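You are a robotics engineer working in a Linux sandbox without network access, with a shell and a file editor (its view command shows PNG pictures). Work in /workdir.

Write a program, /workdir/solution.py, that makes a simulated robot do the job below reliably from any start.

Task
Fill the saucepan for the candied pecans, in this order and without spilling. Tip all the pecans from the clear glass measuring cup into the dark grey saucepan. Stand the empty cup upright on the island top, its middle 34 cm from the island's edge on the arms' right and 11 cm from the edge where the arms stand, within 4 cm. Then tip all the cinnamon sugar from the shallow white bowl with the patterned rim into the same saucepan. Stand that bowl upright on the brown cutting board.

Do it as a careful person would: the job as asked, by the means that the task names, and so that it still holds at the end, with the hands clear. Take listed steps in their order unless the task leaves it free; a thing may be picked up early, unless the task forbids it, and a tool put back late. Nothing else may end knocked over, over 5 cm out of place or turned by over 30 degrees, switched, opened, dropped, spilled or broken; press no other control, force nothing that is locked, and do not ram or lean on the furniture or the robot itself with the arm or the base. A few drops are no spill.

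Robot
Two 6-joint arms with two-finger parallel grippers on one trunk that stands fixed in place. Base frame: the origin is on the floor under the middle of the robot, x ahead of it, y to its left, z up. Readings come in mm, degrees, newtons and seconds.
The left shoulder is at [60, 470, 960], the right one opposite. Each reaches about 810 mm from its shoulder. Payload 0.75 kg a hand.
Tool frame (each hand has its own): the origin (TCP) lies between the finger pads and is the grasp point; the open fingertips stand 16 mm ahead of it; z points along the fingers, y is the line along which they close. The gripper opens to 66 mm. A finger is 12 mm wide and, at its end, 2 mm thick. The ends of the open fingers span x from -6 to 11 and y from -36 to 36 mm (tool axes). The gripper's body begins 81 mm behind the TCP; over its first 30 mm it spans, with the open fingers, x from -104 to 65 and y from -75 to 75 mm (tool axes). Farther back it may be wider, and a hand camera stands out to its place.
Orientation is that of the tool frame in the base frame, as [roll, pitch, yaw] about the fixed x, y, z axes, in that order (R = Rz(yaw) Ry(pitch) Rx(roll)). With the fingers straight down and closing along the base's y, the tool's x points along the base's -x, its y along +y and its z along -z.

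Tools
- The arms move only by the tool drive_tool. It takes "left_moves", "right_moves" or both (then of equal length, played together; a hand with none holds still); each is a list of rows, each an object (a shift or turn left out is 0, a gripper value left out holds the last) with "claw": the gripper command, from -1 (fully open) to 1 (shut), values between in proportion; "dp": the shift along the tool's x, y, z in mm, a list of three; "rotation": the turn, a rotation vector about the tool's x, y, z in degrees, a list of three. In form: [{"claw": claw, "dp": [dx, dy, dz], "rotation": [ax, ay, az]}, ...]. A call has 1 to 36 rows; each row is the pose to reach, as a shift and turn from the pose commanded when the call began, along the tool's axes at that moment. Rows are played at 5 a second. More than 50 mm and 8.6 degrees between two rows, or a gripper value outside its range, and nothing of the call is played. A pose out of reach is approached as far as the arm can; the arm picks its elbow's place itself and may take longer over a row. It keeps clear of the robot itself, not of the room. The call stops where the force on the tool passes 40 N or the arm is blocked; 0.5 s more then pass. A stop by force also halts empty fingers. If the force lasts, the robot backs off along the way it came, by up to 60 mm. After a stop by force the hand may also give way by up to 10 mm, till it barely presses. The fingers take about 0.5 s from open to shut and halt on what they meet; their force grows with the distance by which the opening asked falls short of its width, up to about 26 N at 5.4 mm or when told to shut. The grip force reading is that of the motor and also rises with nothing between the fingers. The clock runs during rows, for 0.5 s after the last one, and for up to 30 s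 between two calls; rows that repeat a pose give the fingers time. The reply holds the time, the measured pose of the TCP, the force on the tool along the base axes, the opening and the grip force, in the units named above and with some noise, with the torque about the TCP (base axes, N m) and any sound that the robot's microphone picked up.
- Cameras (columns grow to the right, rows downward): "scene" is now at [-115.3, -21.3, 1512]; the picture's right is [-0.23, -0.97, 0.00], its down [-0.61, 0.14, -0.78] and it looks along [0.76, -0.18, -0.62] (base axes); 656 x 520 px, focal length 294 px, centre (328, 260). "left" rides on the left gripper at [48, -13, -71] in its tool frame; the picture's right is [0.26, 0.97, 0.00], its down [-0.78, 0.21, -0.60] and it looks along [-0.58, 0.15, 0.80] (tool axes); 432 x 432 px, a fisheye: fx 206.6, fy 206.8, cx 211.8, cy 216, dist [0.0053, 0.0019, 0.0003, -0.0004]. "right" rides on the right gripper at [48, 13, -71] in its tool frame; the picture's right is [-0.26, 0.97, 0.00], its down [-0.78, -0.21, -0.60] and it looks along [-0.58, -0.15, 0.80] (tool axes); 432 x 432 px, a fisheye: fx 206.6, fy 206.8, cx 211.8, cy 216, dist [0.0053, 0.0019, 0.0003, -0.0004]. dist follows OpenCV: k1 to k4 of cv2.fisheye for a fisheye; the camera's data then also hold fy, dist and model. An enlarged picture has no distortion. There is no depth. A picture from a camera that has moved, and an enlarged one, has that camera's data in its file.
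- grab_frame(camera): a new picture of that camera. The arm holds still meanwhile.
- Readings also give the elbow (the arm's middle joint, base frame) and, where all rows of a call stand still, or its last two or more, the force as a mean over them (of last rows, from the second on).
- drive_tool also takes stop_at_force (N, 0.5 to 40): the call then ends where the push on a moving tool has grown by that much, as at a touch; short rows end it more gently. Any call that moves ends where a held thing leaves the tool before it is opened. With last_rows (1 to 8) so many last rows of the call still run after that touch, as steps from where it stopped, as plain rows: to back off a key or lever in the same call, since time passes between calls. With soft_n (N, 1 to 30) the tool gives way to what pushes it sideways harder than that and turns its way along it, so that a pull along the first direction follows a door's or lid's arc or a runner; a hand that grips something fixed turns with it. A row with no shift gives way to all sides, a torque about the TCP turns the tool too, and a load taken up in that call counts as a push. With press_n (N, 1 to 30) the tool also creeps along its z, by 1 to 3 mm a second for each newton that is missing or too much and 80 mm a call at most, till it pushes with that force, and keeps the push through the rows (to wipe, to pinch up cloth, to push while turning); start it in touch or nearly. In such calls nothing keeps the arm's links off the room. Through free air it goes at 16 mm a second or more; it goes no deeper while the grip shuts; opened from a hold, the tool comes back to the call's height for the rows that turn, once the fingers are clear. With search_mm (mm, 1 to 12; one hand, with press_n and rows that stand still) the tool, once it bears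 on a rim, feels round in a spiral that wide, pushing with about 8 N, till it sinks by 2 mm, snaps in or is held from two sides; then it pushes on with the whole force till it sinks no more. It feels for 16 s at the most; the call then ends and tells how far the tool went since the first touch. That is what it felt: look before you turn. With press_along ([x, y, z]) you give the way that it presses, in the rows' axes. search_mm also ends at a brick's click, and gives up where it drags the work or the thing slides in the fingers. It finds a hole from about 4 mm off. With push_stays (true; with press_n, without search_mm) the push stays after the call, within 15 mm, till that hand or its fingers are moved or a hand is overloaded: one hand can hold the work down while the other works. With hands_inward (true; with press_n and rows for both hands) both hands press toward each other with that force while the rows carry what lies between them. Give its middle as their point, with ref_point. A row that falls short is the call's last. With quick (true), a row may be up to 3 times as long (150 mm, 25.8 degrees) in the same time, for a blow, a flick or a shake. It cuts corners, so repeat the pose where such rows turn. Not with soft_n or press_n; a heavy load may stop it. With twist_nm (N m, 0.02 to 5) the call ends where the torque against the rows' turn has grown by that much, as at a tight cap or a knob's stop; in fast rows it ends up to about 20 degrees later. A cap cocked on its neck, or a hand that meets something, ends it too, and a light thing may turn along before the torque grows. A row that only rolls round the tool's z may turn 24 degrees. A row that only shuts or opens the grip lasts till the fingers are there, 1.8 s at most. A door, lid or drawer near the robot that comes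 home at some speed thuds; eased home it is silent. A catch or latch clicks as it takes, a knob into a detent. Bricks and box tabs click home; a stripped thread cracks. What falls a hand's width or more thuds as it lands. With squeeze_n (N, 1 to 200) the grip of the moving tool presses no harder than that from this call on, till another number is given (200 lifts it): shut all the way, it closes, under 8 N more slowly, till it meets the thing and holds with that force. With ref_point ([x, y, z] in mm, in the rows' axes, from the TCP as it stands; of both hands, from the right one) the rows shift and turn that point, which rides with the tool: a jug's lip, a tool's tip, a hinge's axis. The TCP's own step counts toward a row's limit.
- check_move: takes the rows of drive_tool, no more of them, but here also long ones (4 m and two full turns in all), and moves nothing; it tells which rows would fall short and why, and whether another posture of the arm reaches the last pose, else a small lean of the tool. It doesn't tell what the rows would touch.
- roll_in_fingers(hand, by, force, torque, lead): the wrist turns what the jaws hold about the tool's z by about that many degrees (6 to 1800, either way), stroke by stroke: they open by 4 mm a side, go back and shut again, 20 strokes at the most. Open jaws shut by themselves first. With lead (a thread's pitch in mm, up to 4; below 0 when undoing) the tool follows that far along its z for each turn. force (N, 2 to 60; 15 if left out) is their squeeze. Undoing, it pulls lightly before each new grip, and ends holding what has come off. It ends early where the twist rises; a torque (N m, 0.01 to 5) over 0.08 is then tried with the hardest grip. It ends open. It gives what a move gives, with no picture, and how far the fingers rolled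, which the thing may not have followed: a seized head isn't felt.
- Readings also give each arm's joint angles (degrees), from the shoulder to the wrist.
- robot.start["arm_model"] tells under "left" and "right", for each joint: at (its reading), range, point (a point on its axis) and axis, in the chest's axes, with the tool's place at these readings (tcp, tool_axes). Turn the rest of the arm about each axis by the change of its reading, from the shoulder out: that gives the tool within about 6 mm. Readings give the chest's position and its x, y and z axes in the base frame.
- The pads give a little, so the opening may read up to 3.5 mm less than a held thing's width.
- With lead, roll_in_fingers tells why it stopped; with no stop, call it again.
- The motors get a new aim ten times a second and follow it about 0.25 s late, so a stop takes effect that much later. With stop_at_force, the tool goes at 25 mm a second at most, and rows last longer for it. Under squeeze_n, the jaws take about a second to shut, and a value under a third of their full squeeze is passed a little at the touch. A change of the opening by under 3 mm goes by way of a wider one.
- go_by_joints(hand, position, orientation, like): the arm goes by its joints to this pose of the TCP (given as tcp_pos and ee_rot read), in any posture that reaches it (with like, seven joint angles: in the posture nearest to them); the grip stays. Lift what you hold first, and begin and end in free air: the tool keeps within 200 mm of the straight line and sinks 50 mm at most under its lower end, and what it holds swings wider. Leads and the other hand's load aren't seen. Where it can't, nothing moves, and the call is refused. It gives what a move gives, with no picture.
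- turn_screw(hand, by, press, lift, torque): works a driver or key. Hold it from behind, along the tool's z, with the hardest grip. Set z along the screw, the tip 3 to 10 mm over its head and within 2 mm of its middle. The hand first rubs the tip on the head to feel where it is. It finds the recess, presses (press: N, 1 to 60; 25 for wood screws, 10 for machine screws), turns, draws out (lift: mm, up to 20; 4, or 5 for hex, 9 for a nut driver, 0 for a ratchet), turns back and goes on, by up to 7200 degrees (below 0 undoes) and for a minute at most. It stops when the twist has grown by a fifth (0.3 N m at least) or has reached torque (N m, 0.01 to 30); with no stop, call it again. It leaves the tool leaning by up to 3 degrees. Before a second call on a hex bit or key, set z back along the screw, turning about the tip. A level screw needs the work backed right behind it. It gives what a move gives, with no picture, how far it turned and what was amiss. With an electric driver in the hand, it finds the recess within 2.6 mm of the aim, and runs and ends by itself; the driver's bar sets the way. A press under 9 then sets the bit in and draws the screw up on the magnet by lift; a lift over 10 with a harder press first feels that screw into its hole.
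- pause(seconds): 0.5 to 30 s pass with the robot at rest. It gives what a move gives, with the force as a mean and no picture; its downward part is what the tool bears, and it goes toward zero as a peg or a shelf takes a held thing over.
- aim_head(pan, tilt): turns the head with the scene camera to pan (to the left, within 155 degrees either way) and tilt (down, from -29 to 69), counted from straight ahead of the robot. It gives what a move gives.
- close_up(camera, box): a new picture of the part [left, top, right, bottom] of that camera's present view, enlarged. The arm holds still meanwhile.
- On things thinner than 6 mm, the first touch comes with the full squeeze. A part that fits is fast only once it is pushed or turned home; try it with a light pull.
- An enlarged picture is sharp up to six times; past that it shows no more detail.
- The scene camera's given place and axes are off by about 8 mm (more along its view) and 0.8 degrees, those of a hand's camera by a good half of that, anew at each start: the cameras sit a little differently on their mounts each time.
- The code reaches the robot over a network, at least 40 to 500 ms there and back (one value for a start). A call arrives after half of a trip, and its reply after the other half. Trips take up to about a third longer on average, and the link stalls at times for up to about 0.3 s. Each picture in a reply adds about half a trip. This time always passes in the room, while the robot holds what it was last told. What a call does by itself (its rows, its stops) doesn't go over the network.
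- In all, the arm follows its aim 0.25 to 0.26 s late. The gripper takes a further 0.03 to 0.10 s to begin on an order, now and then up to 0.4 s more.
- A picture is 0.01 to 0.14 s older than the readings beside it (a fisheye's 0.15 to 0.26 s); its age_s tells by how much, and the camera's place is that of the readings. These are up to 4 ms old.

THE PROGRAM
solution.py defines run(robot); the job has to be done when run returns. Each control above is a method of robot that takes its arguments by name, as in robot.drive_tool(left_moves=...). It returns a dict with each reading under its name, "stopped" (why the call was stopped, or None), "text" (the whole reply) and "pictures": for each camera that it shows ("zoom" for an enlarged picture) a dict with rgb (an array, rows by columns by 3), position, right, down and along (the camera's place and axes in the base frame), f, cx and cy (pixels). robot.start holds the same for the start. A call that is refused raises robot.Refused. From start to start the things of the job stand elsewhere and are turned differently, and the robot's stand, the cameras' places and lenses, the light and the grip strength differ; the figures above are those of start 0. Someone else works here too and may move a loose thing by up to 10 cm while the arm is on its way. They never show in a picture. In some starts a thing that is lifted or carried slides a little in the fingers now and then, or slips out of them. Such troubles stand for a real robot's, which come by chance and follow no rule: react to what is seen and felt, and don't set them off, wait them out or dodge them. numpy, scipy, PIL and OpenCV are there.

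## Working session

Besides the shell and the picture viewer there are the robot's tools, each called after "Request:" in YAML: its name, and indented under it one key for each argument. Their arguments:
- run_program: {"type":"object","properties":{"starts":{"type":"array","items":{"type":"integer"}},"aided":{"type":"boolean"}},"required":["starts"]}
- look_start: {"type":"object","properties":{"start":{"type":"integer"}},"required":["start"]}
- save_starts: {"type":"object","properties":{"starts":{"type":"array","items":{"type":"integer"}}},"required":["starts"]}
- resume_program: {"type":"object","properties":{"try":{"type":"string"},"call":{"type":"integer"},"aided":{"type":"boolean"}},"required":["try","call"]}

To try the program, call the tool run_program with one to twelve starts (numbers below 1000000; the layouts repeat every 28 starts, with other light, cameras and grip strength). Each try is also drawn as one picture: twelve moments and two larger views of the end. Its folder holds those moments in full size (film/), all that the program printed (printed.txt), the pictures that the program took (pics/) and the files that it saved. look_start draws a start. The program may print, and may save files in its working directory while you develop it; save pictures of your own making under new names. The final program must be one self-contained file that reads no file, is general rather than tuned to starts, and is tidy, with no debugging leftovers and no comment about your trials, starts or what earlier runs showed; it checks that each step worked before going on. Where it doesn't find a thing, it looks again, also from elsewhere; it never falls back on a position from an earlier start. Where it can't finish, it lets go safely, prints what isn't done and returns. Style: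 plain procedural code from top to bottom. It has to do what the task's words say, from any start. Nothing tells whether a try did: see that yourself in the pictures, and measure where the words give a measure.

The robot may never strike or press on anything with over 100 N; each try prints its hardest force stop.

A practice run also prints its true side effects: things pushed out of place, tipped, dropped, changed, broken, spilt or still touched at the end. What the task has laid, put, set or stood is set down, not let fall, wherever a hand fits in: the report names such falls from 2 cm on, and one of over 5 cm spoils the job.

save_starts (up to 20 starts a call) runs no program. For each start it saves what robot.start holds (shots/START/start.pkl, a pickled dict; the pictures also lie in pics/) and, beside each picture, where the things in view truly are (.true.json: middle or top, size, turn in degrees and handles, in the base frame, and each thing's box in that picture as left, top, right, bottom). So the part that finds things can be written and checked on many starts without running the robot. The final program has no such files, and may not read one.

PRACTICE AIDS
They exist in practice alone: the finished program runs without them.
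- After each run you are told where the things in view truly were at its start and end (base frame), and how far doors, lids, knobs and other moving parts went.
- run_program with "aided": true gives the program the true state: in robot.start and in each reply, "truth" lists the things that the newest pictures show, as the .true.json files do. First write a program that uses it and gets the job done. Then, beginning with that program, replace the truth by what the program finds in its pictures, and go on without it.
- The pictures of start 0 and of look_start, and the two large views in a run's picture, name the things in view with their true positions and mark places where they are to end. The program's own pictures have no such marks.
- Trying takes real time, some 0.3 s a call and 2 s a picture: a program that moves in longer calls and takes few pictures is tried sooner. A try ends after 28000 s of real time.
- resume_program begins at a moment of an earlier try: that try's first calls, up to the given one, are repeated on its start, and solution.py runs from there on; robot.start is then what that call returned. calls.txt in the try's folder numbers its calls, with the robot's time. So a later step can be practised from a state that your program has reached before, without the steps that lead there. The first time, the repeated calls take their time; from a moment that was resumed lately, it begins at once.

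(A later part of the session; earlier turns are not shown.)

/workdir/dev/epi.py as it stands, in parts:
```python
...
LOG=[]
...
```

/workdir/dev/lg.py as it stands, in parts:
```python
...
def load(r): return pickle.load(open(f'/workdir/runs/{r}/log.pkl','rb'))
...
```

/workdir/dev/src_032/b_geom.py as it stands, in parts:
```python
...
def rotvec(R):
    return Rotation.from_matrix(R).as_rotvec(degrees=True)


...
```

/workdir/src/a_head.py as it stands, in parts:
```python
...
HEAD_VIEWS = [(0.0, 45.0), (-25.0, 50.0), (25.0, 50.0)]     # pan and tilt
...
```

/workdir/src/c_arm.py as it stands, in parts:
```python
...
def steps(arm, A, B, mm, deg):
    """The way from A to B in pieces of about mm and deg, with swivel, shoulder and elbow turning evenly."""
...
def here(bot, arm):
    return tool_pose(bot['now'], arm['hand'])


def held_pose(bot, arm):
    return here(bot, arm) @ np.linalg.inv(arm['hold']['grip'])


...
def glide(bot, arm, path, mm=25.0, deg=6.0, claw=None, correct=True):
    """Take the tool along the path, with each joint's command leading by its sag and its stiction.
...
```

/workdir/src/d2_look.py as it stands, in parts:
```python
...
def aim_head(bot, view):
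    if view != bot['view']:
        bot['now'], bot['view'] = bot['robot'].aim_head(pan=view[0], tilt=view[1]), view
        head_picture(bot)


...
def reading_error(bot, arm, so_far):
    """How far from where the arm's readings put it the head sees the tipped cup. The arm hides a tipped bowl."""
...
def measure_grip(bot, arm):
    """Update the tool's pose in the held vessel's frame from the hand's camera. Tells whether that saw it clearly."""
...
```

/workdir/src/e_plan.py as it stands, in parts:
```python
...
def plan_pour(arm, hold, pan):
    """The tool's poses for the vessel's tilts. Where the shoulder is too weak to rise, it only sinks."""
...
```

Request:
run_program:
  starts: [128,131,133,134,135,136,137,138,139,140,141,142]
  aided: true

```text
start 128: the program ran to its end; ended at 197 s after 120 calls; force stops 0; side effects: none; picture: runs/036_start128/film.png
truly, at the start (base frame, mm): glass measuring cup middle [484.0, -279.0, 961.0], turned -75.0 degrees; saucepan middle [548.0, -53.0, 988.0], turned 0.0 degrees; island top middle [940.0, 327.0, 898.0], turned 90.0 degrees; patterned bowl middle [518.0, 145.0, 946.0], turned -78.0 degrees; small green bowl middle [656.0, -363.0, 949.0], turned 90.0 degrees; sugar spoon middle [656.0, -335.0, 962.0], turned -88.0 degrees
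truly, at the end (base frame, mm): glass measuring cup middle [397.0, -264.0, 961.0], turned -73.0 degrees; saucepan middle [548.0, -53.0, 988.0], turned 0.0 degrees; island top middle [940.0, 327.0, 898.0], turned 90.0 degrees; patterned bowl middle [522.0, 153.0, 946.0], turned -75.0 degrees; cutting board top [572.0, 6.0, 921.0], turned 90.0 degrees; cutting board middle [572.0, 6.0, 918.0], turned 89.0 degrees; sugar spoon middle [656.0, -335.0, 962.0], turned -88.0 degrees; small green bowl middle [656.0, -363.0, 949.0], turned 90.0 degrees
truly, parts that move: island top drawer slides from 0 (shut) to 390 (open) mm: 0 at the start, 0 to 0 on the way, 0 at the end
Done.

start 131: the program ran to its end; ended at 204 s after 119 calls; force stops 0; side effects: none; picture: runs/036_start131/film.png
truly, at the start (base frame, mm): glass measuring cup middle [484.0, -279.0, 961.0], turned -75.0 degrees; saucepan middle [548.0, -53.0, 988.0], turned 0.0 degrees; island top middle [940.0, 327.0, 898.0], turned 90.0 degrees; patterned bowl middle [556.0, 156.0, 946.0], turned -10.0 degrees; cutting board top [572.0, 6.0, 921.0], turned 90.0 degrees; small green bowl middle [656.0, -363.0, 949.0], turned 90.0 degrees; sugar spoon middle [656.0, -335.0, 962.0], turned -88.0 degrees
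truly, at the end (base frame, mm): glass measuring cup middle [399.0, -273.0, 961.0], turned -73.0 degrees; saucepan middle [548.0, -53.0, 988.0], turned 0.0 degrees; island top middle [940.0, 327.0, 898.0], turned 90.0 degrees; patterned bowl middle [554.0, 142.0, 946.0], turned -12.0 degrees; cutting board middle [572.0, 6.0, 918.0], turned 89.0 degrees; sugar spoon middle [656.0, -335.0, 962.0], turned -88.0 degrees; small green bowl middle [656.0, -363.0, 949.0], turned 90.0 degrees
truly, parts that move: island top drawer slides from 0 (shut) to 390 (open) mm: 0 at the start, 0 to 0 on the way, 0 at the end
Done.

start 133: the program ran to its end; ended at 189 s after 118 calls; force stops 0; side effects: none; picture: runs/036_start133/film.png
truly, at the start (base frame, mm): glass measuring cup middle [484.0, -179.0, 961.0], turned -75.0 degrees; saucepan middle [548.0, 47.0, 988.0], turned 0.0 degrees; island top middle [940.0, 427.0, 898.0], turned 90.0 degrees; patterned bowl middle [496.0, 264.0, 946.0], turned -97.0 degrees
truly, at the end (base frame, mm): glass measuring cup middle [403.0, -164.0, 961.0], turned -66.0 degrees; saucepan middle [548.0, 47.0, 988.0], turned 0.0 degrees; island top middle [940.0, 427.0, 898.0], turned 90.0 degrees; patterned bowl middle [498.0, 254.0, 946.0], turned -97.0 degrees; cutting board top [572.0, 106.0, 921.0], turned 90.0 degrees; cutting board middle [572.0, 106.0, 918.0], turned 89.0 degrees; sugar spoon middle [656.0, -235.0, 962.0], turned -88.0 degrees; small green bowl middle [656.0, -263.0, 949.0], turned 90.0 degrees
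truly, parts that move: island top drawer slides from 0 (shut) to 390 (open) mm: 0 at the start, 0 to 0 on the way, 0 at the end
Done.

start 134: the program ran to its end; ended at 197 s after 119 calls; force stops 0; side effects: none; picture: runs/036_start134/film.png
truly, at the start (base frame, mm): glass measuring cup middle [484.0, -179.0, 961.0], turned -75.0 degrees; saucepan middle [548.0, 47.0, 988.0], turned 0.0 degrees; island top middle [940.0, 427.0, 898.0], turned 90.0 degrees; patterned bowl middle [517.0, 248.0, 946.0], turned -171.0 degrees
truly, at the end (base frame, mm): glass measuring cup middle [404.0, -174.0, 961.0], turned -74.0 degrees; saucepan middle [548.0, 47.0, 988.0], turned 0.0 degrees; island top middle [940.0, 427.0, 898.0], turned 90.0 degrees; patterned bowl middle [524.0, 254.0, 946.0], turned -166.0 degrees; cutting board middle [572.0, 106.0, 918.0], turned 89.0 degrees; sugar spoon middle [656.0, -235.0, 962.0], turned -88.0 degrees; small green bowl middle [656.0, -263.0, 949.0], turned 90.0 degrees
truly, parts that move: island top drawer slides from 0 (shut) to 390 (open) mm: 0 at the start, 0 to 0 on the way, 0 at the end
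Done.

start 135: the program ran to its end; ended at 193 s after 120 calls; force stops 0; side effects: none; picture: runs/036_start135/film.png
truly, at the start (base frame, mm): glass measuring cup middle [484.0, -179.0, 961.0], turned -75.0 degrees; saucepan middle [548.0, 47.0, 988.0], turned 0.0 degrees; island top middle [940.0, 427.0, 898.0], turned 90.0 degrees; patterned bowl middle [491.0, 235.0, 946.0], turned -90.0 degrees
truly, at the end (base frame, mm): glass measuring cup middle [409.0, -172.0, 961.0], turned -79.0 degrees; saucepan middle [548.0, 47.0, 988.0], turned 0.0 degrees; island top middle [940.0, 427.0, 898.0], turned 90.0 degrees; patterned bowl middle [507.0, 249.0, 946.0], turned -88.0 degrees; cutting board top [572.0, 106.0, 921.0], turned 90.0 degrees; cutting board middle [572.0, 106.0, 918.0], turned 89.0 degrees; sugar spoon middle [656.0, -235.0, 962.0], turned -88.0 degrees; small green bowl middle [656.0, -263.0, 949.0], turned 90.0 degrees
truly, parts that move: island top drawer slides from 0 (shut) to 390 (open) mm: 0 at the start, 0 to 0 on the way, 0 at the end
Done.

start 136: the program ran to its end; ended at 193 s after 118 calls; force stops 0; side effects: none; picture: runs/036_start136/film.png
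truly, at the start (base frame, mm): glass measuring cup middle [484.0, -179.0, 961.0], turned -75.0 degrees; saucepan middle [548.0, 47.0, 988.0], turned 0.0 degrees; island top middle [940.0, 427.0, 898.0], turned 90.0 degrees; patterned bowl middle [605.0, 265.0, 946.0], turned -84.0 degrees
truly, at the end (base frame, mm): glass measuring cup middle [412.0, -188.0, 961.0], turned -84.0 degrees; saucepan middle [548.0, 47.0, 988.0], turned 0.0 degrees; island top middle [940.0, 427.0, 898.0], turned 90.0 degrees; patterned bowl middle [607.0, 235.0, 946.0], turned -87.0 degrees; cutting board top [572.0, 106.0, 921.0], turned 90.0 degrees; cutting board middle [572.0, 106.0, 918.0], turned 89.0 degrees; sugar spoon middle [656.0, -235.0, 962.0], turned -88.0 degrees; small green bowl middle [656.0, -263.0, 949.0], turned 90.0 degrees; tasting spoon middle [807.0, 259.0, 971.0], turned 101.0 degrees
truly, parts that move: island top drawer slides from 0 (shut) to 390 (open) mm: 0 at the start, 0 to 0 on the way, 0 at the end
Done.

start 137: the program ran to its end; ended at 333 s after 188 calls; force stops 0; side effects: none; picture: runs/036_start137/film.png
truly, at the start (base frame, mm): glass measuring cup middle [484.0, -179.0, 961.0], turned -75.0 degrees; saucepan middle [548.0, 47.0, 988.0], turned 0.0 degrees; island top middle [940.0, 427.0, 898.0], turned 90.0 degrees; patterned bowl middle [642.0, 230.0, 946.0], turned 179.0 degrees
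truly, at the end (base frame, mm): glass measuring cup middle [395.0, -170.0, 961.0], turned -62.0 degrees; saucepan middle [548.0, 47.0, 988.0], turned 0.0 degrees; island top middle [940.0, 427.0, 898.0], turned 90.0 degrees; patterned bowl middle [644.0, 226.0, 946.0], turned 171.0 degrees; cutting board top [572.0, 106.0, 921.0], turned 90.0 degrees; cutting board middle [572.0, 106.0, 918.0], turned 89.0 degrees; sugar spoon middle [656.0, -235.0, 962.0], turned -88.0 degrees; small green bowl middle [656.0, -263.0, 949.0], turned 90.0 degrees; tasting spoon middle [807.0, 259.0, 971.0], turned 101.0 degrees
truly, parts that move: island top drawer slides from 0 (shut) to 390 (open) mm: 0 at the start, 0 to 0 on the way, 0 at the end
Setback: the measuring cup is sliding out of the fingers.
Setback: the bowl is sliding out of the fingers.
Done.

start 138: the program ran to its end; ended at 209 s after 121 calls; force stops 0; side effects: none; picture: runs/036_start138/film.png
truly, at the start (base frame, mm): glass measuring cup middle [484.0, -279.0, 961.0], turned -75.0 degrees; saucepan middle [548.0, -53.0, 988.0], turned 0.0 degrees; island top middle [940.0, 327.0, 898.0], turned 90.0 degrees; patterned bowl middle [469.0, 133.0, 946.0], turned -91.0 degrees; small green bowl middle [656.0, -363.0, 949.0], turned 90.0 degrees
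truly, at the end (base frame, mm): glass measuring cup middle [400.0, -282.0, 961.0], turned -80.0 degrees; saucepan middle [548.0, -53.0, 988.0], turned 0.0 degrees; island top middle [940.0, 327.0, 898.0], turned 90.0 degrees; patterned bowl middle [483.0, 140.0, 946.0], turned -95.0 degrees; cutting board middle [572.0, 6.0, 918.0], turned 89.0 degrees; sugar spoon middle [656.0, -335.0, 962.0], turned -88.0 degrees; small green bowl middle [656.0, -363.0, 949.0], turned 90.0 degrees
truly, parts that move: island top drawer slides from 0 (shut) to 390 (open) mm: 0 at the start, 0 to 0 on the way, 0 at the end
Done.

start 139: the program ran to its end; ended at 214 s after 119 calls; force stops 0; side effects: none; picture: runs/036_start139/film.png
truly, at the start (base frame, mm): glass measuring cup middle [484.0, -179.0, 961.0], turned -75.0 degrees; saucepan middle [548.0, 47.0, 988.0], turned 0.0 degrees; island top middle [940.0, 427.0, 898.0], turned 90.0 degrees; patterned bowl middle [585.0, 240.0, 946.0], turned -83.0 degrees
truly, at the end (base frame, mm): glass measuring cup middle [401.0, -170.0, 961.0], turned -83.0 degrees; saucepan middle [548.0, 47.0, 988.0], turned 0.0 degrees; island top middle [940.0, 427.0, 898.0], turned 90.0 degrees; patterned bowl middle [586.0, 242.0, 946.0], turned -80.0 degrees; cutting board top [572.0, 106.0, 921.0], turned 90.0 degrees; cutting board middle [572.0, 106.0, 918.0], turned 89.0 degrees; sugar spoon middle [656.0, -235.0, 962.0], turned -88.0 degrees; small green bowl middle [656.0, -263.0, 949.0], turned 90.0 degrees
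truly, parts that move: island top drawer slides from 0 (shut) to 390 (open) mm: 0 at the start, 0 to 0 on the way, 0 at the end
Done.

start 140: the program ran to its end; ended at 214 s after 120 calls; force stops 0; side effects: none; picture: runs/036_start140/film.png
truly, at the start (base frame, mm): glass measuring cup middle [484.0, -179.0, 961.0], turned -75.0 degrees; saucepan middle [548.0, 47.0, 988.0], turned 0.0 degrees; island top middle [940.0, 427.0, 898.0], turned 90.0 degrees; patterned bowl middle [494.0, 235.0, 946.0], turned 91.0 degrees
truly, at the end (base frame, mm): glass measuring cup middle [404.0, -176.0, 961.0], turned -70.0 degrees; saucepan middle [548.0, 47.0, 988.0], turned 0.0 degrees; island top middle [940.0, 427.0, 898.0], turned 90.0 degrees; patterned bowl middle [505.0, 234.0, 946.0], turned 90.0 degrees; cutting board middle [572.0, 106.0, 918.0], turned 89.0 degrees; sugar spoon middle [656.0, -235.0, 962.0], turned -88.0 degrees; small green bowl middle [656.0, -263.0, 949.0], turned 90.0 degrees
truly, parts that move: island top drawer slides from 0 (shut) to 390 (open) mm: 0 at the start, 0 to 0 on the way, 0 at the end
Done.

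start 141: the program ran to its end; ended at 204 s after 119 calls; force stops 0; side effects: none; picture: runs/036_start141/film.png
truly, at the start (base frame, mm): glass measuring cup middle [484.0, -179.0, 961.0], turned -75.0 degrees; saucepan middle [548.0, 47.0, 988.0], turned 0.0 degrees; island top middle [940.0, 427.0, 898.0], turned 90.0 degrees; patterned bowl middle [505.0, 238.0, 946.0], turned 83.0 degrees
truly, at the end (base frame, mm): glass measuring cup middle [408.0, -184.0, 961.0], turned -77.0 degrees; saucepan middle [548.0, 47.0, 988.0], turned 0.0 degrees; island top middle [940.0, 427.0, 898.0], turned 90.0 degrees; patterned bowl middle [506.0, 233.0, 946.0], turned 84.0 degrees; cutting board middle [572.0, 106.0, 918.0], turned 89.0 degrees; sugar spoon middle [656.0, -235.0, 962.0], turned -88.0 degrees; small green bowl middle [656.0, -263.0, 949.0], turned 90.0 degrees
truly, parts that move: island top drawer slides from 0 (shut) to 390 (open) mm: 0 at the start, 0 to 0 on the way, 0 at the end
Done.

start 142: the program ran to its end; ended at 189 s after 118 calls; force stops 0; side effects: none; picture: runs/036_start142/film.png
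truly, at the start (base frame, mm): glass measuring cup middle [484.0, -179.0, 961.0], turned -75.0 degrees; saucepan middle [548.0, 47.0, 988.0], turned 0.0 degrees; island top middle [940.0, 427.0, 898.0], turned 90.0 degrees; patterned bowl middle [584.0, 250.0, 946.0], turned 175.0 degrees
truly, at the end (base frame, mm): glass measuring cup middle [411.0, -178.0, 961.0], turned -83.0 degrees; saucepan middle [548.0, 47.0, 988.0], turned 0.0 degrees; island top middle [940.0, 427.0, 898.0], turned 90.0 degrees; patterned bowl middle [586.0, 233.0, 946.0], turned 172.0 degrees; cutting board top [572.0, 106.0, 921.0], turned 90.0 degrees; cutting board middle [572.0, 106.0, 918.0], turned 89.0 degrees; sugar spoon middle [656.0, -235.0, 962.0], turned -88.0 degrees; small green bowl middle [656.0, -263.0, 949.0], turned 90.0 degrees
truly, parts that move: island top drawer slides from 0 (shut) to 390 (open) mm: 0 at the start, 0 to 0 on the way, 0 at the end
Done.
```

```bash
cd /workdir/dev; python3 perr.py 036; python3 goal.py 036 | cut -c1-150; python3 insp.py 036; python3 - <<'E'
import pickle,glob,numpy as np
for k in('020','021','025','030','034','036'):
  for r in glob.glob(f'/workdir/runs/{k}_*'):
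    for d in pickle.load(open(r+'/log.pkl','rb')):
      for f in d.get('fits',[]):
        if 'see_vessel' in f['stack'] and f['evidence']=='glass_edges' and f['score']<0.72: print(r[-12:],d['n'],f['stack'][-4:-1],round(f['score'],2),f['V'][:3,3].round())
E
```

```text
128 84(91):-38,-5,14 98(106):-37,-2,-2 114(123):-37,-4,18 118(127):-36,-3,39 118(127):-38,-5,39 [0.5, 0.46] PAN MOVED [(548.0, -53.0, 988.0, 0.0, 0), (548.0, -52.0, 988.0, 0.0, 0)]
131 89(91):-37,-10,6 105(107):-38,-7,3 123(125):-34,-3,49 125(128):-33,-3,63 125(127):-33,-2,62 [0.6, 0.46] 
133 88(91):-35,-4,20 99(107):-24,-2,2 118(125):-25,0,36 120(128):-23,0,43 119(127):-22,0,41 [0.48, 0.43] 
134 87(91):-36,-4,16 97(107):-26,-2,11 114(124):-26,0,31 117(127):-26,0,41 117(128):-26,1,39 [0.55, 0.49] PAN MOVED [(548.0, 47.0, 988.0, 0.0, 0), (548.0, 48.0, 988.0, 0.0, 0)]
135 92(91):-38,0,12 107(107):-39,-3,0 124(125):-34,4,34 126(127):-33,4,41 126(127):-33,3,42 [0.52, 0.46] 
136 91(91):-43,3,9 104(108):-31,5,-2 120(127):-21,10,28 120(127):-22,9,29 [0.48, 0.43] 
137 83(92):-29,-5,22 97(107):-30,-3,15 115(125):-31,-2,36 117(127):-31,-2,42 117(127):-31,-3,41 [0.44, 0.43] 
138 84(91):-33,-3,21 98(106):-33,-7,-2 115(123):-30,-4,12 119(127):-29,-5,32 119(127):-30,-7,29 [0.48, 0.45] 
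139 90(92):-33,4,3 105(107):-34,5,-6 118(125):-23,9,21 120(127):-24,9,26 120(128):-23,7,26 [0.52, 0.28] PAN MOVED [(548.0, 47.0, 988.0, 0.0, 0), (548.0, 48.0, 988.0, 0.0, 0)]
140 88(91):-37,-1,17 103(107):-36,-7,4 121(125):-34,-5,34 124(128):-34,-5,43 124(128):-34,-6,42 [0.47, 0.41] 
141 90(91):-39,-8,3 101(107):-30,-6,2 119(125):-28,-3,36 121(127):-28,-3,42 121(128):-28,-4,41 [0.6, 0.44] PAN MOVED [(548.0, 47.0, 988.0, 0.0, 0), (548.0, 48.0, 988.0, 0.0, 0)]
142 93(91):-40,-5,3 110(109):-38,-6,11 128(128):-36,0,50 128(128):-37,-3,49 [0.57, 0.43] 
036_start128 {'lm': [[-3, -4], [3, 7]], 'hand': [7, 3], 'pan': [[-4, 13], [-5, 13]], 'rel': [-14, 15], 'head': [1, 4], 'end': [-13, 16], 'yaw': -73.0}
036_start131 {'lm': [[4, -5], [0, 2]], 'hand': [4, -2], 'pan': [[-7, 6], [-7, 6]], 'rel': [-11, 7], 'head': [-1, -6], 'end': [-11, 7], 'yaw': -73.0}
036_start133 {'lm': [[0, 17], [1, 6]], 'hand': [2, -2], 'pan': [[-6, 7], [-6, 7]], 'rel': [-7, 16], 'head': [3, -1], 'end': [-7, 16], 'yaw': -66.0}
036_start134 {'lm': [[19, 3], [-1, 6]], 'hand': [3, -2], 'pan': [[-10, 9], [-10, 8]], 'rel': [-7, 6], 'head': [-1, 0], 'end': [-6, 6], 'yaw': -74.0}
036_start135 {'lm': [[13, 6], [3, 11]], 'hand': [0, -1], 'pan': [[-4, 9], [-3, 9]], 'rel': [-1, 8], 'head': [2, 1], 'end': [-1, 8], 'yaw': -79.0}
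036_start136 {'lm': [[-5, 2], [2, 4]], 'hand': [1, 0], 'pan': [[0, 8], [0, 7]], 'rel': [1, -4], 'head': [4, -2], 'end': [2, -8], 'yaw': -84.0}
036_start137 {'lm': [[-3, -9], [-3, 1], [-3, 2]], 'hand': [3, -2], 'pan': [[-10, 3], [-10, 3], [-10, 3]], 'rel': [-17, 10], 'head': [-5, -3], 'end': [
036_start138 {'lm': [[6, -9], [2, -5]], 'hand': [4, -2], 'pan': [[-10, 6], [-10, 6]], 'rel': [-11, -3], 'head': [4, -6], 'end': [-10, -2], 'yaw': -80.
036_start139 {'lm': [[15, 10], [-2, 6]], 'hand': [3, -4], 'pan': [[3, 3], [3, 2]], 'rel': [-10, 10], 'head': [-2, -7], 'end': [-9, 10], 'yaw': -83.0}
036_start140 {'lm': [[0, -2], [7, -1]], 'hand': [5, 0], 'pan': [[-1, 5], [-1, 5]], 'rel': [-5, 4], 'head': [8, -5], 'end': [-6, 4], 'yaw': -70.0}
036_start141 {'lm': [[-3, 5], [-1, -3]], 'hand': [1, -2], 'pan': [[-8, 4], [-8, 3]], 'rel': [-3, -3], 'head': [0, -5], 'end': [-2, -4], 'yaw': -77.0}
036_start142 {'lm': [[-14, -4], [-2, 0]], 'hand': [0, -5], 'pan': [[-4, 3], [-3, 3]], 'rel': [0, 1], 'head': [-3, -8], 'end': [1, 2], 'yaw': -83.0}
[-6.4  5.4] [5.3 7.1] 21.0
s/021_start9 6 ['pick_up', 'hover_over'] 0.71 [ 497. -201. 1000.]
/021_start20 6 ['pick_up', 'hover_over'] 0.69 [ 544. -252. 1003.]
s/021_start3 6 ['pick_up', 'hover_over'] 0.54 [ 494. -198. 1004.]
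s/021_start3 10 ['pick_up', 'hover_over'] 0.58 [ 495. -200. 1004.]
```

View /workdir/dev/m.png

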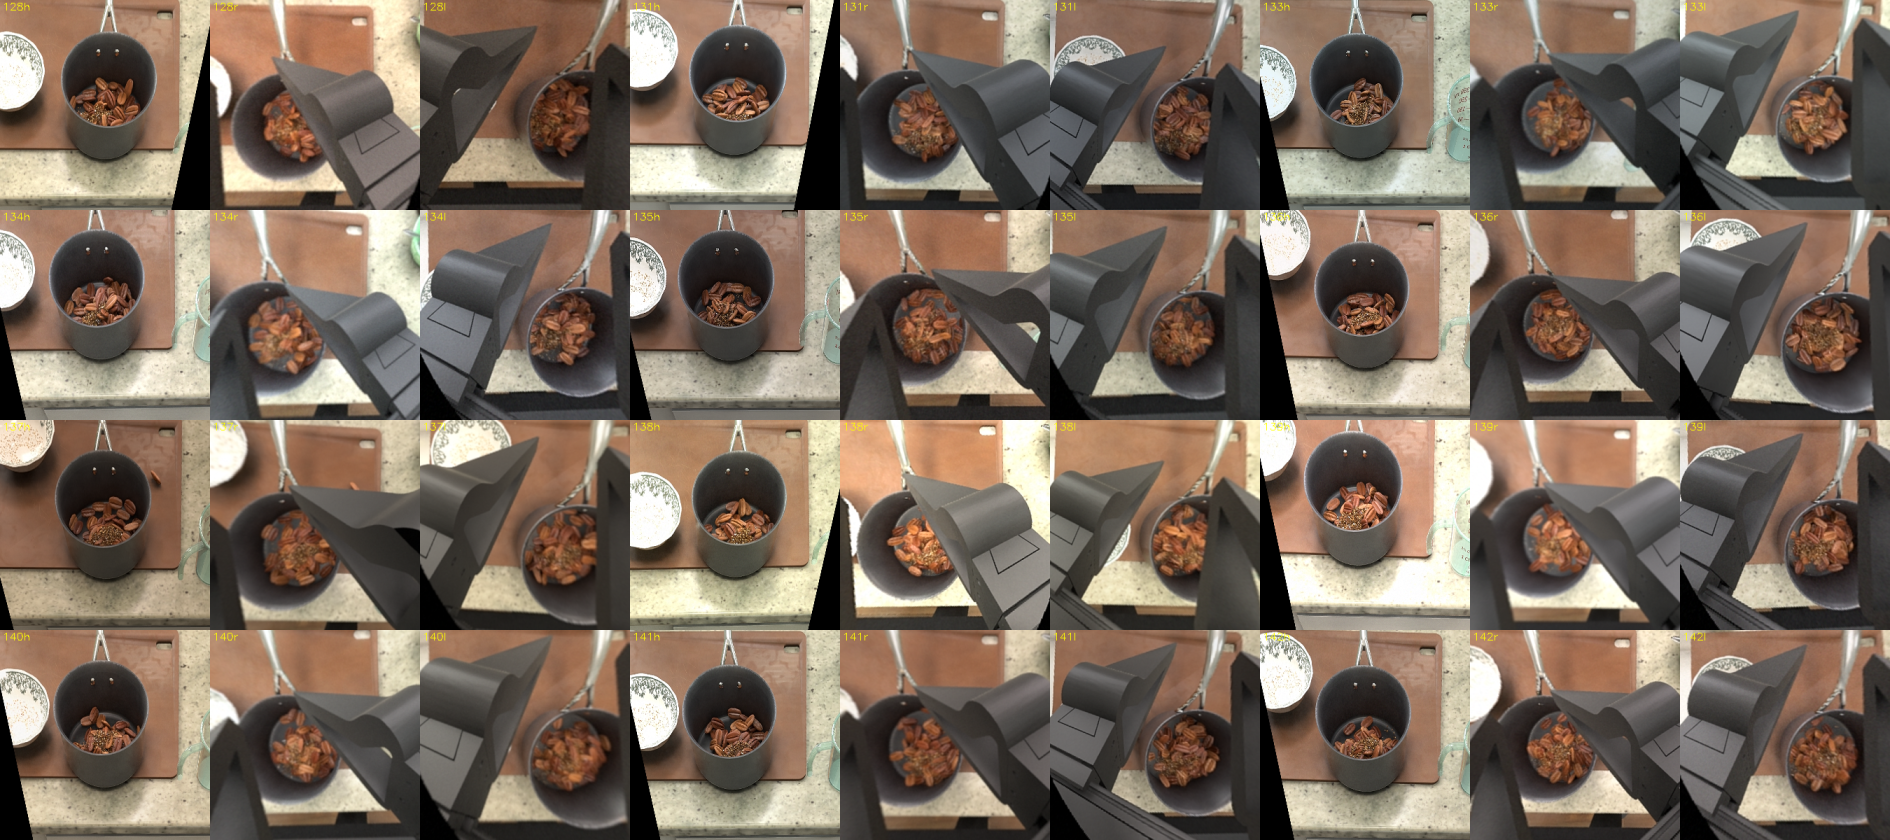

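```bash
cd /workdir/dev; python3 lg.py 036_start137 | grep -A8 -m1 "pan_has_moved" | cut -c1-190; python3 - <<'E'
import pickle,glob,numpy as np
tl=lambda V:np.degrees(np.arccos(V[2,2]))
for k in('034','036'):
  for r in sorted(glob.glob(f'/workdir/runs/{k}_*')):
    S={};o=[]
    for d in pickle.load(open(r+'/log.pkl','rb')):
      for t in d.get('truth') or []:
        if 'centre' in t: S[t['name']]=t
      for f in d.get('fits',[]):
        if 'reading_error' in f['stack']: o.append((round(tl(f['guess'])),round(tl(f['V'])),S['glass measuring cup']['tilt']))
    print(r[-8:],o[-2:],end='; ')
E
cat > body.py <<'E'
aim_head(bot,HEAD_VIEWS[0])
tl=lambda V:round(np.degrees(np.arccos(V[2,2])))
error=reading_error(bot,arm,np.zeros(3))
plan=plan_pour(arm,hold,pan-error); G0=hold['grip']
way=[plan[2],plan[3]]+[T for A,B in zip(plan[3:],plan[4:]) for T in steps(arm,A,B,60,11.0)]
for T in way:
    glide(bot,arm,[T],mm=30,deg=2)
    ok=measure_grip(bot,arm); t=[t for t in bot['robot'].pause(seconds=0.5)['truth'] if 'cup' in t['name']]
    print(tl(here(bot,arm)@np.linalg.inv(G0)),tl(held_pose(bot,arm)),t and t[0]['tilt'],ok,round([d for d in LOG if 'fits' in d][-1]['fits'][-1]['score'],2),rotvec(G0[:3,:3].T@hold['grip'][:3,:3]).round(),bot['now']['right_gripper_width'])
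E
```

```text
57    pic zoom empty_into_pan>tip_out>pan_has_moved  [0.34 [ 437   48 1006] yaw0 tilt0] [0.38 [ 429   53 1006] yaw0 tilt0]
58    pic zoom empty_into_pan>tip_out>reading_error  [0.44 [ 374   81 1102] yaw144 tilt58]
59 t86 empty_into_pan>tip_out p[ 415   75 1137] sag[-0.8  1.4 -1.   4.5] F[13 12 -1] w5.3 V[ 407  113 1095] y-130 t83 z[ 995 1196]   
60    pic zoom empty_into_pan>tip_out>reading_error  [0.43 [ 423   69 1076] yaw48 tilt84]
61 t95 empty_into_pan>tip_out p[ 447   67 1136] sag[-0.9  1.7  0.1  4.3] F[7 8 0] w5.3 V[ 430  109 1096] y-157 t97 z[ 996 1196]   
62 t103 empty_into_pan>tip_out p[ 474   43 1155] sag[-0.9  1.7  0.1  4.3] F[10 10 -1] w4.8 V[ 451   93 1123] y-175 t115 z[1020 1227]   
63 t105 empty_into_pan>tip_out p[ 476   38 1160] sag[-0.9  1.7  0.1  4.3] F[ 6  6 -1] w4.8 V[ 452   90 1130] y-176 t117 z[1027 1234]   
64 t108 empty_into_pan>tip_out p[ 477   39 1159] sag[-0.   1.2 -0.3  3.2] F[-6 -5 -4] w4.8 V[ 453   91 1128] y-176 t117 z[1025 1231]   
65 t110 empty_into_pan>tip_out p[ 477   39 1158] sag[-0.   1.2 -0.3  3.2] F[-5 -5 -4] w4.8 V[ 453   91 1128] y-176 t117 z[1025 1231]   
_start60 [(60, 56, 57), (92, 87, 85)]; _start66 [(60, 62, 60), (92, 91, 92)]; _start70 [(59, 60, 59), (92, 92, 90)]; _start73 [(60, 58, 58), (92, 91, 88)]; _start76 [(60, 63, 64), (92, 95, 94)]; 4_start9 [(59, 58, 64), (92, 100, 96)]; start128 [(59, 54, 53), (92, 90, 84)]; start131 [(57, 55, 56), (92, 92, 89)]; start133 [(59, 57, 57), (92, 91, 88)]; start134 [(58, 55, 56), (92, 90, 87)]; start135 [(59, 59, 61), (92, 93, 92)]; start136 [(60, 67, 62), (91, 93, 91)]; start137 [(59, 58, 53), (92, 84, 83)]; start138 [(58, 59, 57), (92, 87, 84)]; start139 [(59, 58, 59), (92, 93, 91)]; start140 [(58, 59, 60), (92, 90, 88)]; start141 [(61, 59, 60), (92, 93, 90)]; start142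 [(59, 61, 61), (92, 96, 93)]; Traceback (most recent call last):
  File "/workdir/dev/lg.py", line 33, in <module>
    print(s,d['stopped'] or '', 'SOUND' if 'sound' in d['text'] else '','SHORT' if 'out of reach' in d['text'] else '')
    ~~~~~^^^^^^^^^^^^^^^^^^^^^^^^^^^^^^^^^^^^^^^^^^^^^^^^^^^^^^^^^^^^^^^^^^^^^^^^^^^^^^^^^^^^^^^^^^^^^^^^^^^^^^^^^^^^^^
BrokenPipeError: [Errno 32] Broken pipe
```

```bash
cd /workdir; ls; ls dev runs; cat dev/mk.sh; wc -l src/*
```

```text
__pycache__
dev
pics
runs
shots
solution.py
src
start0
dev:
body.py
clr.py
core.py
d_stub.py
data.py
ds.py
ends.py
epi.py
exp1.py
exp2.py
exp3.py
exp4.py
exp5.py
exp6.py
exp7.py
exp8.py
exp9.py
expc.py
expp.py
goal.py
insp.py
kin.py
lg.py
lip.py
m.png
m0.png
m1.png
m_end.png
m_left.png
m_pan.png
m_right.png
mk.sh
mont.py
mounts.pkl
o0.txt
o1.txt
ov.py
perr.py
pz.py
res.py
scan.py
showlog.py
src_032
t1.py
t10.py
t11.py
t12.py
t13.py
t14.py
t15.py
t16.py
t2.py
t20.py
t21.py
t22.py
t23.py
t24.py
t25.py
t26.py
t27.py
t28.py
t29.py
t3.py
t4.py
t5.py
t6.py
t7.py
t8.py
t9.py
tau.py
tplan.py

runs:
003_start0
004_start0
005_start0
006_start0
007_start0
008_start0
009_start0
009_start1
009_start2
010_start1
010_start3
010_start5
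011_start1
012_start0
013_start0
014_start1
014_start10
014_start11
014_start12
014_start2
014_start3
014_start4
014_start5
014_start6
014_start7
014_start8
014_start9
015_start10
015_start13
015_start14
015_start15
015_start16
015_start17
015_start18
015_start19
015_start20
015_start21
015_start22
015_start23
016_start17
017_start10
018_start10
018_start17
018_start2
018_start20
019_start24
019_start25
019_start26
019_start27
019_start28
019_start29
019_start30
019_start31
019_start32
019_start33
019_start38
019_start45
020_start0
020_start17
021_start1
021_start10
021_start2
021_start20
021_start3
021_start30
021_start31
021_start4
021_start45
021_start5
021_start6
021_start9
022_start31
023_start31
024_start31
025_start31
025_start48
026_start30
027_start30
028_start30
029_start30
030_start60
030_start63
030_start64
030_start66
030_start67
030_start68
030_start69
030_start70
030_start71
030_start73
030_start74
030_start76
031_start70
032_start101
032_start103
033_start73
034_start60
034_start66
034_start70
034_start73
034_start76
034_start9
035_start16
035_start5
036_start128
036_start131
036_start133
036_start134
036_start135
036_start136
036_start137
036_start138
036_start139
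036_start140
036_start141
036_start142
#!/bin/bash
cd /workdir
case $1 in
stub) cat src/a_head.py src/b_geom.py src/c_arm.py dev/d_stub.py src/e_plan.py src/f_task.py dev/epi.py > solution.py;;
dev) cat src/*.py dev/epi.py > solution.py;;
cup) cat src/*.py dev/epi.py | sed 's/for vessel in (CUP, BOWL):/for vessel in (CUP,):/' > solution.py;;
final) cat src/*.py > solution.py;;
esac
python3 -m py_compile solution.py && wc -l solution.py
   63 src/a_head.py
   67 src/b_geom.py
  149 src/c_arm.py
  188 src/d1_match.py
  158 src/d2_look.py
  104 src/e_plan.py
  225 src/f_task.py
  954 total
```

```bash
cd /workdir; cat src/a_head.py src/b_geom.py src/c_arm.py
```

```text
"""Tip the pecans and then the cinnamon sugar into the saucepan, and stand the empty vessels down.

Both vessels are wider than the gripper, so each is pinched by its wall. Lengths are in mm, angles in degrees.
A vessel's frame has its origin in the middle of the rim and z up its axis; the cup's x points at its handle.
"""
import itertools

import cv2
import numpy as np
from scipy.optimize import least_squares
from scipy.spatial.transform import Rotation

X, Y, UP = np.eye(3)

# The kitchen and the job.
COUNTER_Z = 915.0
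BOARD_Z, BOARD_HALF = 921.0, np.array([162.0, 222.0])
PAN_RIM_Z, PAN_RADIUS = 1006.0, 91.0
CUP_FROM_RIGHT, CUP_FROM_FRONT = 340.0, 110.0
CUP_MIDDLE = 18.0       # from its axis towards its handle
CUP = {
    'name': 'measuring cup', 'hand': 'right', 'radius': 55.5, 'height': 93.0, 'rim_z': 1008.0,
    'profile': [(57, 0), (50, -46), (43, -93)], 'extras': [(70, 0, -12), (98, 0, -30), (98, 0, -62), (-69, 0, 0)],
    'wall': 8.0, 'slant': 33.0, 'depth': 20.0, 'pinch_turn': -47.0, 'keep_off': [(0, 55), (180, 25)],
    'weight': 0.5, 'throw': 36.0, 'pace': 0.6,
    'tilts': [35, 60, 80, 92, 106, 118, 128], 'dips': [0, 0, 0.5, 0.8, 1, 1, 0.3],
    'lip_turns': [(50, 15), (50, 0), (35, 0), (35, -15), (20, -15), (65, 25)], 'play': [0, 2.5, 22, 12, 35, 3],
    'landmark': "island's corner",
    'steps': ['tip all the pecans into the saucepan', 'stand the cup on the island top'],
}
BOWL = {
    'name': 'bowl', 'hand': 'left', 'radius': 73.0, 'height': 49.0, 'rim_z': 970.0,
    'profile': [(78, 0), (58, -28), (35, -49)], 'extras': [],
    'wall': 35.0, 'slant': 0.0, 'depth': 17.0, 'pinch_turn': 0.0, 'keep_off': [],
    'weight': 0.3, 'throw': 10.0, 'pace': 1.5,
    'tilts': [18, 36, 50, 64, 82, 100, 115], 'dips': [0] * 7,
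    'lip_turns': [(55, 45), (70, 55)], 'play': [8, 2, 15, 10, 25, 6],
    'landmark': 'cutting board',
    'steps': ['tip all the cinnamon sugar into the saucepan', 'stand the bowl on the cutting board'],
}

# The arms.
REACH = 556.0           # shoulder to wrist; farther out, joint friction alone reads as an overload
EASY_REACH = 525.0
CLEARANCE = 24.0        # kept over the pan's rim
LIFTABLE = 1540.0       # the most leverage that a shoulder can still raise
FREE_SAG = np.array([0.0, 0.6, -0.3, 0.0, 0.0, 0.0])        # in stictions, as is the most that is believed
MOST_SAG = np.array([4.0, 2.2, 2.5, 6.0, 6.0, 6.0])
ATTEMPTS = 6
HEAD_VIEWS = [(0.0, 45.0), (-25.0, 50.0), (25.0, 50.0)]     # pan and tilt
LOOKOUT_Z = 1170.0
HALF_OPEN, SHUT = 0.0, 1.0
FOREARM_TO_TOOL = np.array([[0.0, 0, 1], [0, 1, 0], [-1, 0, 0]])
HAND_POINTS = np.array(
    [(x, y, z) for x in (-30, 30) for y in (-75, 75) for z in (-81, -111)]
    + [(x, y, z) for x, z in ((65, -60), (65, -95), (-104, -81), (-135, -110), (-135, -160)) for y in (-27, 27)]
    + [(x, y, z) for x in (-35, 35) for y in (-35, 35) for z in (-150, -235)], float)


class Setback(Exception):
    """A step didn't work."""


# ---------------------------------------------------------------- geometry

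def unit(v):
    return np.asarray(v, float) / np.linalg.norm(v)


def heading(deg):
    a = np.radians(deg)
    return np.stack([np.cos(a), np.sin(a), np.zeros_like(a, float)], -1)


def azimuth(v):
    return float(np.degrees(np.arctan2(v[1], v[0])))


def wrap(deg):
    return (deg + 180.0) % 360.0 - 180.0


def turn(axis, deg):
    return Rotation.from_rotvec(unit(axis) * deg, degrees=True).as_matrix()


def rotvec(R):
    return Rotation.from_matrix(R).as_rotvec(degrees=True)


def pose(R, p):
    T = np.eye(4)
    T[:3, :3], T[:3, 3] = R, p
    return T


def shifted(T, d):
    return pose(T[:3, :3], T[:3, 3] + d)


def rolled(T, deg):
    return pose(T[:3, :3] @ turn(UP, deg), T[:3, 3])


def carried(T, points):
    return np.asarray(points, float) @ T[:3, :3].T + T[:3, 3]


def gap(A, B):
    """Distance and angle between two poses."""
    return np.linalg.norm(A[:3, 3] - B[:3, 3]), np.linalg.norm(rotvec(A[:3, :3] @ B[:3, :3].T))


def leans(V):
    return V[2, 2] < np.cos(np.radians(15.0))


def arc(radius, z, first, last, count):
    return radius * heading(np.linspace(first, last, count)) + z * UP


def circle(radius, z=0.0, count=36):
    return arc(radius, z, 0.0, 360.0 - 360.0 / count, count)


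def outline(vessel):
    """Points on the outside of a vessel, in its frame."""
    return np.vstack([circle(r, z) for r, z in vessel['profile']] + [np.reshape(vessel['extras'], (-1, 3))])


# ---------------------------------------------------------------- arms

def describe_arm(start, hand):
    model, home = start['arm_model'][hand], tool_pose(start, hand)
    shoulder, elbow, wrist = (np.array(model['point'][i]) for i in (1, 3, 5))
    return {
        'hand': hand, 'shoulder': shoulder + start['chest position'],
        'links': [np.linalg.norm(a - b) for a, b in ((shoulder, elbow), (elbow, wrist), (wrist, model['tcp']))],
        'home': home, 'goal': home, 'aim': home, 'sag': FREE_SAG, 'hold': None, 'way_out': UP,
        'mount': mount_error(start, hand), 'pours': 0,
    }


def tool_pose(reply, hand):
    R = Rotation.from_euler('xyz', reply[hand + '_ee_rot'], degrees=True).as_matrix()
    return pose(R, reply[hand + '_tcp_pos'])


def wrist_offset(arm, T):
    return T[:3, 3] - arm['links'][2] * T[:3, 2] - arm['shoulder']


def arm_angles(arm, T):
    """Swivel, shoulder, elbow, forearm roll, wrist bend and hand roll that put the tool at T."""
    upper, fore = arm['links'][:2]
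    w = wrist_offset(arm, T)
    d = min(np.linalg.norm(w), upper + fore - 0.1)
    at_shoulder = np.degrees(np.arccos((d * d + upper ** 2 - fore ** 2) / (2 * d * upper)))
    at_wrist = np.degrees(np.arccos((d * d + fore ** 2 - upper ** 2) / (2 * d * fore)))
    rise = np.degrees(np.arctan2(w[2], np.hypot(w[0], w[1])))
    forearm = turn(UP, azimuth(w)) @ turn(Y, at_wrist - rise)
    wrist = Rotation.from_matrix(forearm.T @ T[:3, :3] @ FOREARM_TO_TOOL.T).as_euler('XYX', degrees=True)
    return np.r_[azimuth(w), rise + at_shoulder, at_shoulder + at_wrist, wrist]


def arm_pose(arm, q):
    upper = turn(UP, q[0]) @ turn(Y, -q[1])
    forearm = upper @ turn(Y, q[2])
    R = forearm @ Rotation.from_euler('XYX', q[3:], degrees=True).as_matrix() @ FOREARM_TO_TOOL
    return pose(R, arm['shoulder'] + np.array(arm['links']) @ [upper[:, 0], forearm[:, 0], R[:, 2]])


def on_wrist(arm, q, R):
    """The tool's pose with swivel, shoulder and elbow at q and the tool turned as R."""
    straight = arm_pose(arm, np.r_[q[:3], 0.0, 0.0, 0.0])
    return pose(R, straight[:3, 3] + arm['links'][2] * (R[:, 2] - straight[:3, 2]))


def steps(arm, A, B, mm, deg):
    """The way from A to B in pieces of about mm and deg, with swivel, shoulder and elbow turning evenly."""
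    far, angle = gap(A, B)
    count = max(1, int(np.ceil(max(far / mm, angle / deg))))
    qa, qb, spin = arm_angles(arm, A), arm_angles(arm, B), Rotation.from_matrix(B[:3, :3] @ A[:3, :3].T).as_rotvec()
    return [on_wrist(arm, qa + s * (qb - qa), Rotation.from_rotvec(s * spin).as_matrix() @ A[:3, :3])
            for s in np.arange(1, count + 1) / count]


def strain(arm, poses):
    """By how many degrees the poses ask for an awkward wrist: 0 if they are all comfortable."""
    q = np.array([arm_angles(arm, T) for T in poses])
    return max(0.0, 20 - q[:, 4].min(), q[:, 4].max() - 116, np.abs(q[:, [3, 5]]).max() - 162)


def within_reach(arm, T, reach=EASY_REACH):
    """T, drawn level towards the shoulder as far as it is beyond reach."""
    w = wrist_offset(arm, T)
    beyond = np.hypot(w[0], w[1]) - np.sqrt(max(reach ** 2 - w[2] ** 2, 0.0))
    return shifted(T, -max(beyond, 0.0) * heading(azimuth(w)))


def stiction(arm, T):
    """How far each joint's command must lead before the joint moves."""
    lever = np.linalg.norm((T[:3, 3] - arm['shoulder'])[:2])
    return np.array([0.15, 0.0022 * lever, 0.55, 0.4, 0.3, 0.3])


def here(bot, arm):
    return tool_pose(bot['now'], arm['hand'])


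def held_pose(bot, arm):
    return here(bot, arm) @ np.linalg.inv(arm['hold']['grip'])


def play(bot, arm, aims, claw=None):
    """Send commanded poses to the arm. Returns why it stopped early, or None."""
    aims = [T for A, B in zip([arm['aim']] + aims, aims) for T in steps(arm, A, B, 40.0, 8.4)]
    for first in range(0, len(aims), 36):
        chunk = aims[first:first + 36]
        rows = []
        for T in chunk:
            D = np.linalg.inv(arm['aim']) @ T
            rows.append({'dp': D[:3, 3].tolist(), 'rotation': rotvec(D[:3, :3]).tolist()})
            if claw is not None:
                rows[-1]['claw'] = claw
        bot['now'] = bot['robot'].drive_tool(**{arm['hand'] + '_moves': rows})
        if bot['now']['stopped'] or 'out of reach' in bot['now']['text']:
            arm['aim'] = arm['goal'] = here(bot, arm)
            return bot['now']['stopped'] or 'at the end of its reach'
        arm['aim'] = chunk[-1]
    return None


def glide(bot, arm, path, mm=25.0, deg=6.0, claw=None, correct=True):
    """Take the tool along the path, with each joint's command leading by its sag and its stiction.

    With correct, the move starts from where the tool has really got to, and the sag is learnt from where it ends.
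    """
    origin = here(bot, arm) if correct else arm['goal']
    q, way, aims = arm_angles(arm, origin), np.zeros(6), []
    for T in [T for A, B in zip([origin] + path, path) for T in steps(arm, A, B, mm, deg)]:
        q_before, q = q, arm_angles(arm, T)
        way = np.clip(0.6 * way + wrap(q - q_before) / 0.2, -1, 1)
        aims.append(arm_pose(arm, q + stiction(arm, T) * (arm['sag'] + way)))
    arm['goal'] = path[-1]
    stopped = play(bot, arm, aims, claw)
    if correct and not stopped:
        lag = wrap(arm_angles(arm, arm['aim']) - arm_angles(arm, here(bot, arm)))
        arm['sag'] = np.clip(lag / stiction(arm, arm['goal']) - way, -MOST_SAG, MOST_SAG)
    return stopped


def move(bot, arm, path, tries=1, **pace):
    """Glide along the path. In free air, where only the joints' friction can stop the arm, give it several tries."""
    for _ in range(tries):
        origin = here(bot, arm)
        stopped = glide(bot, arm, path, **pace)
        if not stopped:
            return
        if 'force' not in stopped:
            break
        path = [T for A, B in zip([origin] + path, path) for T in steps(arm, A, B, 20.0, 6.0)]
        path = path[int(np.argmin([np.dot(gap(T, here(bot, arm)), (1, 3)) for T in path])):]
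    raise Setback(f"the {arm['hand']} arm was {stopped}")


def settle(bot, arm, T, within):
    """Correct the tool's place till it is that near to T; tells whether it is about there."""
    for _ in range(3):
        if gap(T, here(bot, arm))[0] < within or glide(bot, arm, [T], mm=8):
            break
    return gap(T, here(bot, arm))[0] < 3 * within


def set_claw(bot, arm, claw):
    play(bot, arm, [arm['aim']] * 4, claw)
    return bot['now'][arm['hand'] + '_gripper_width']
```

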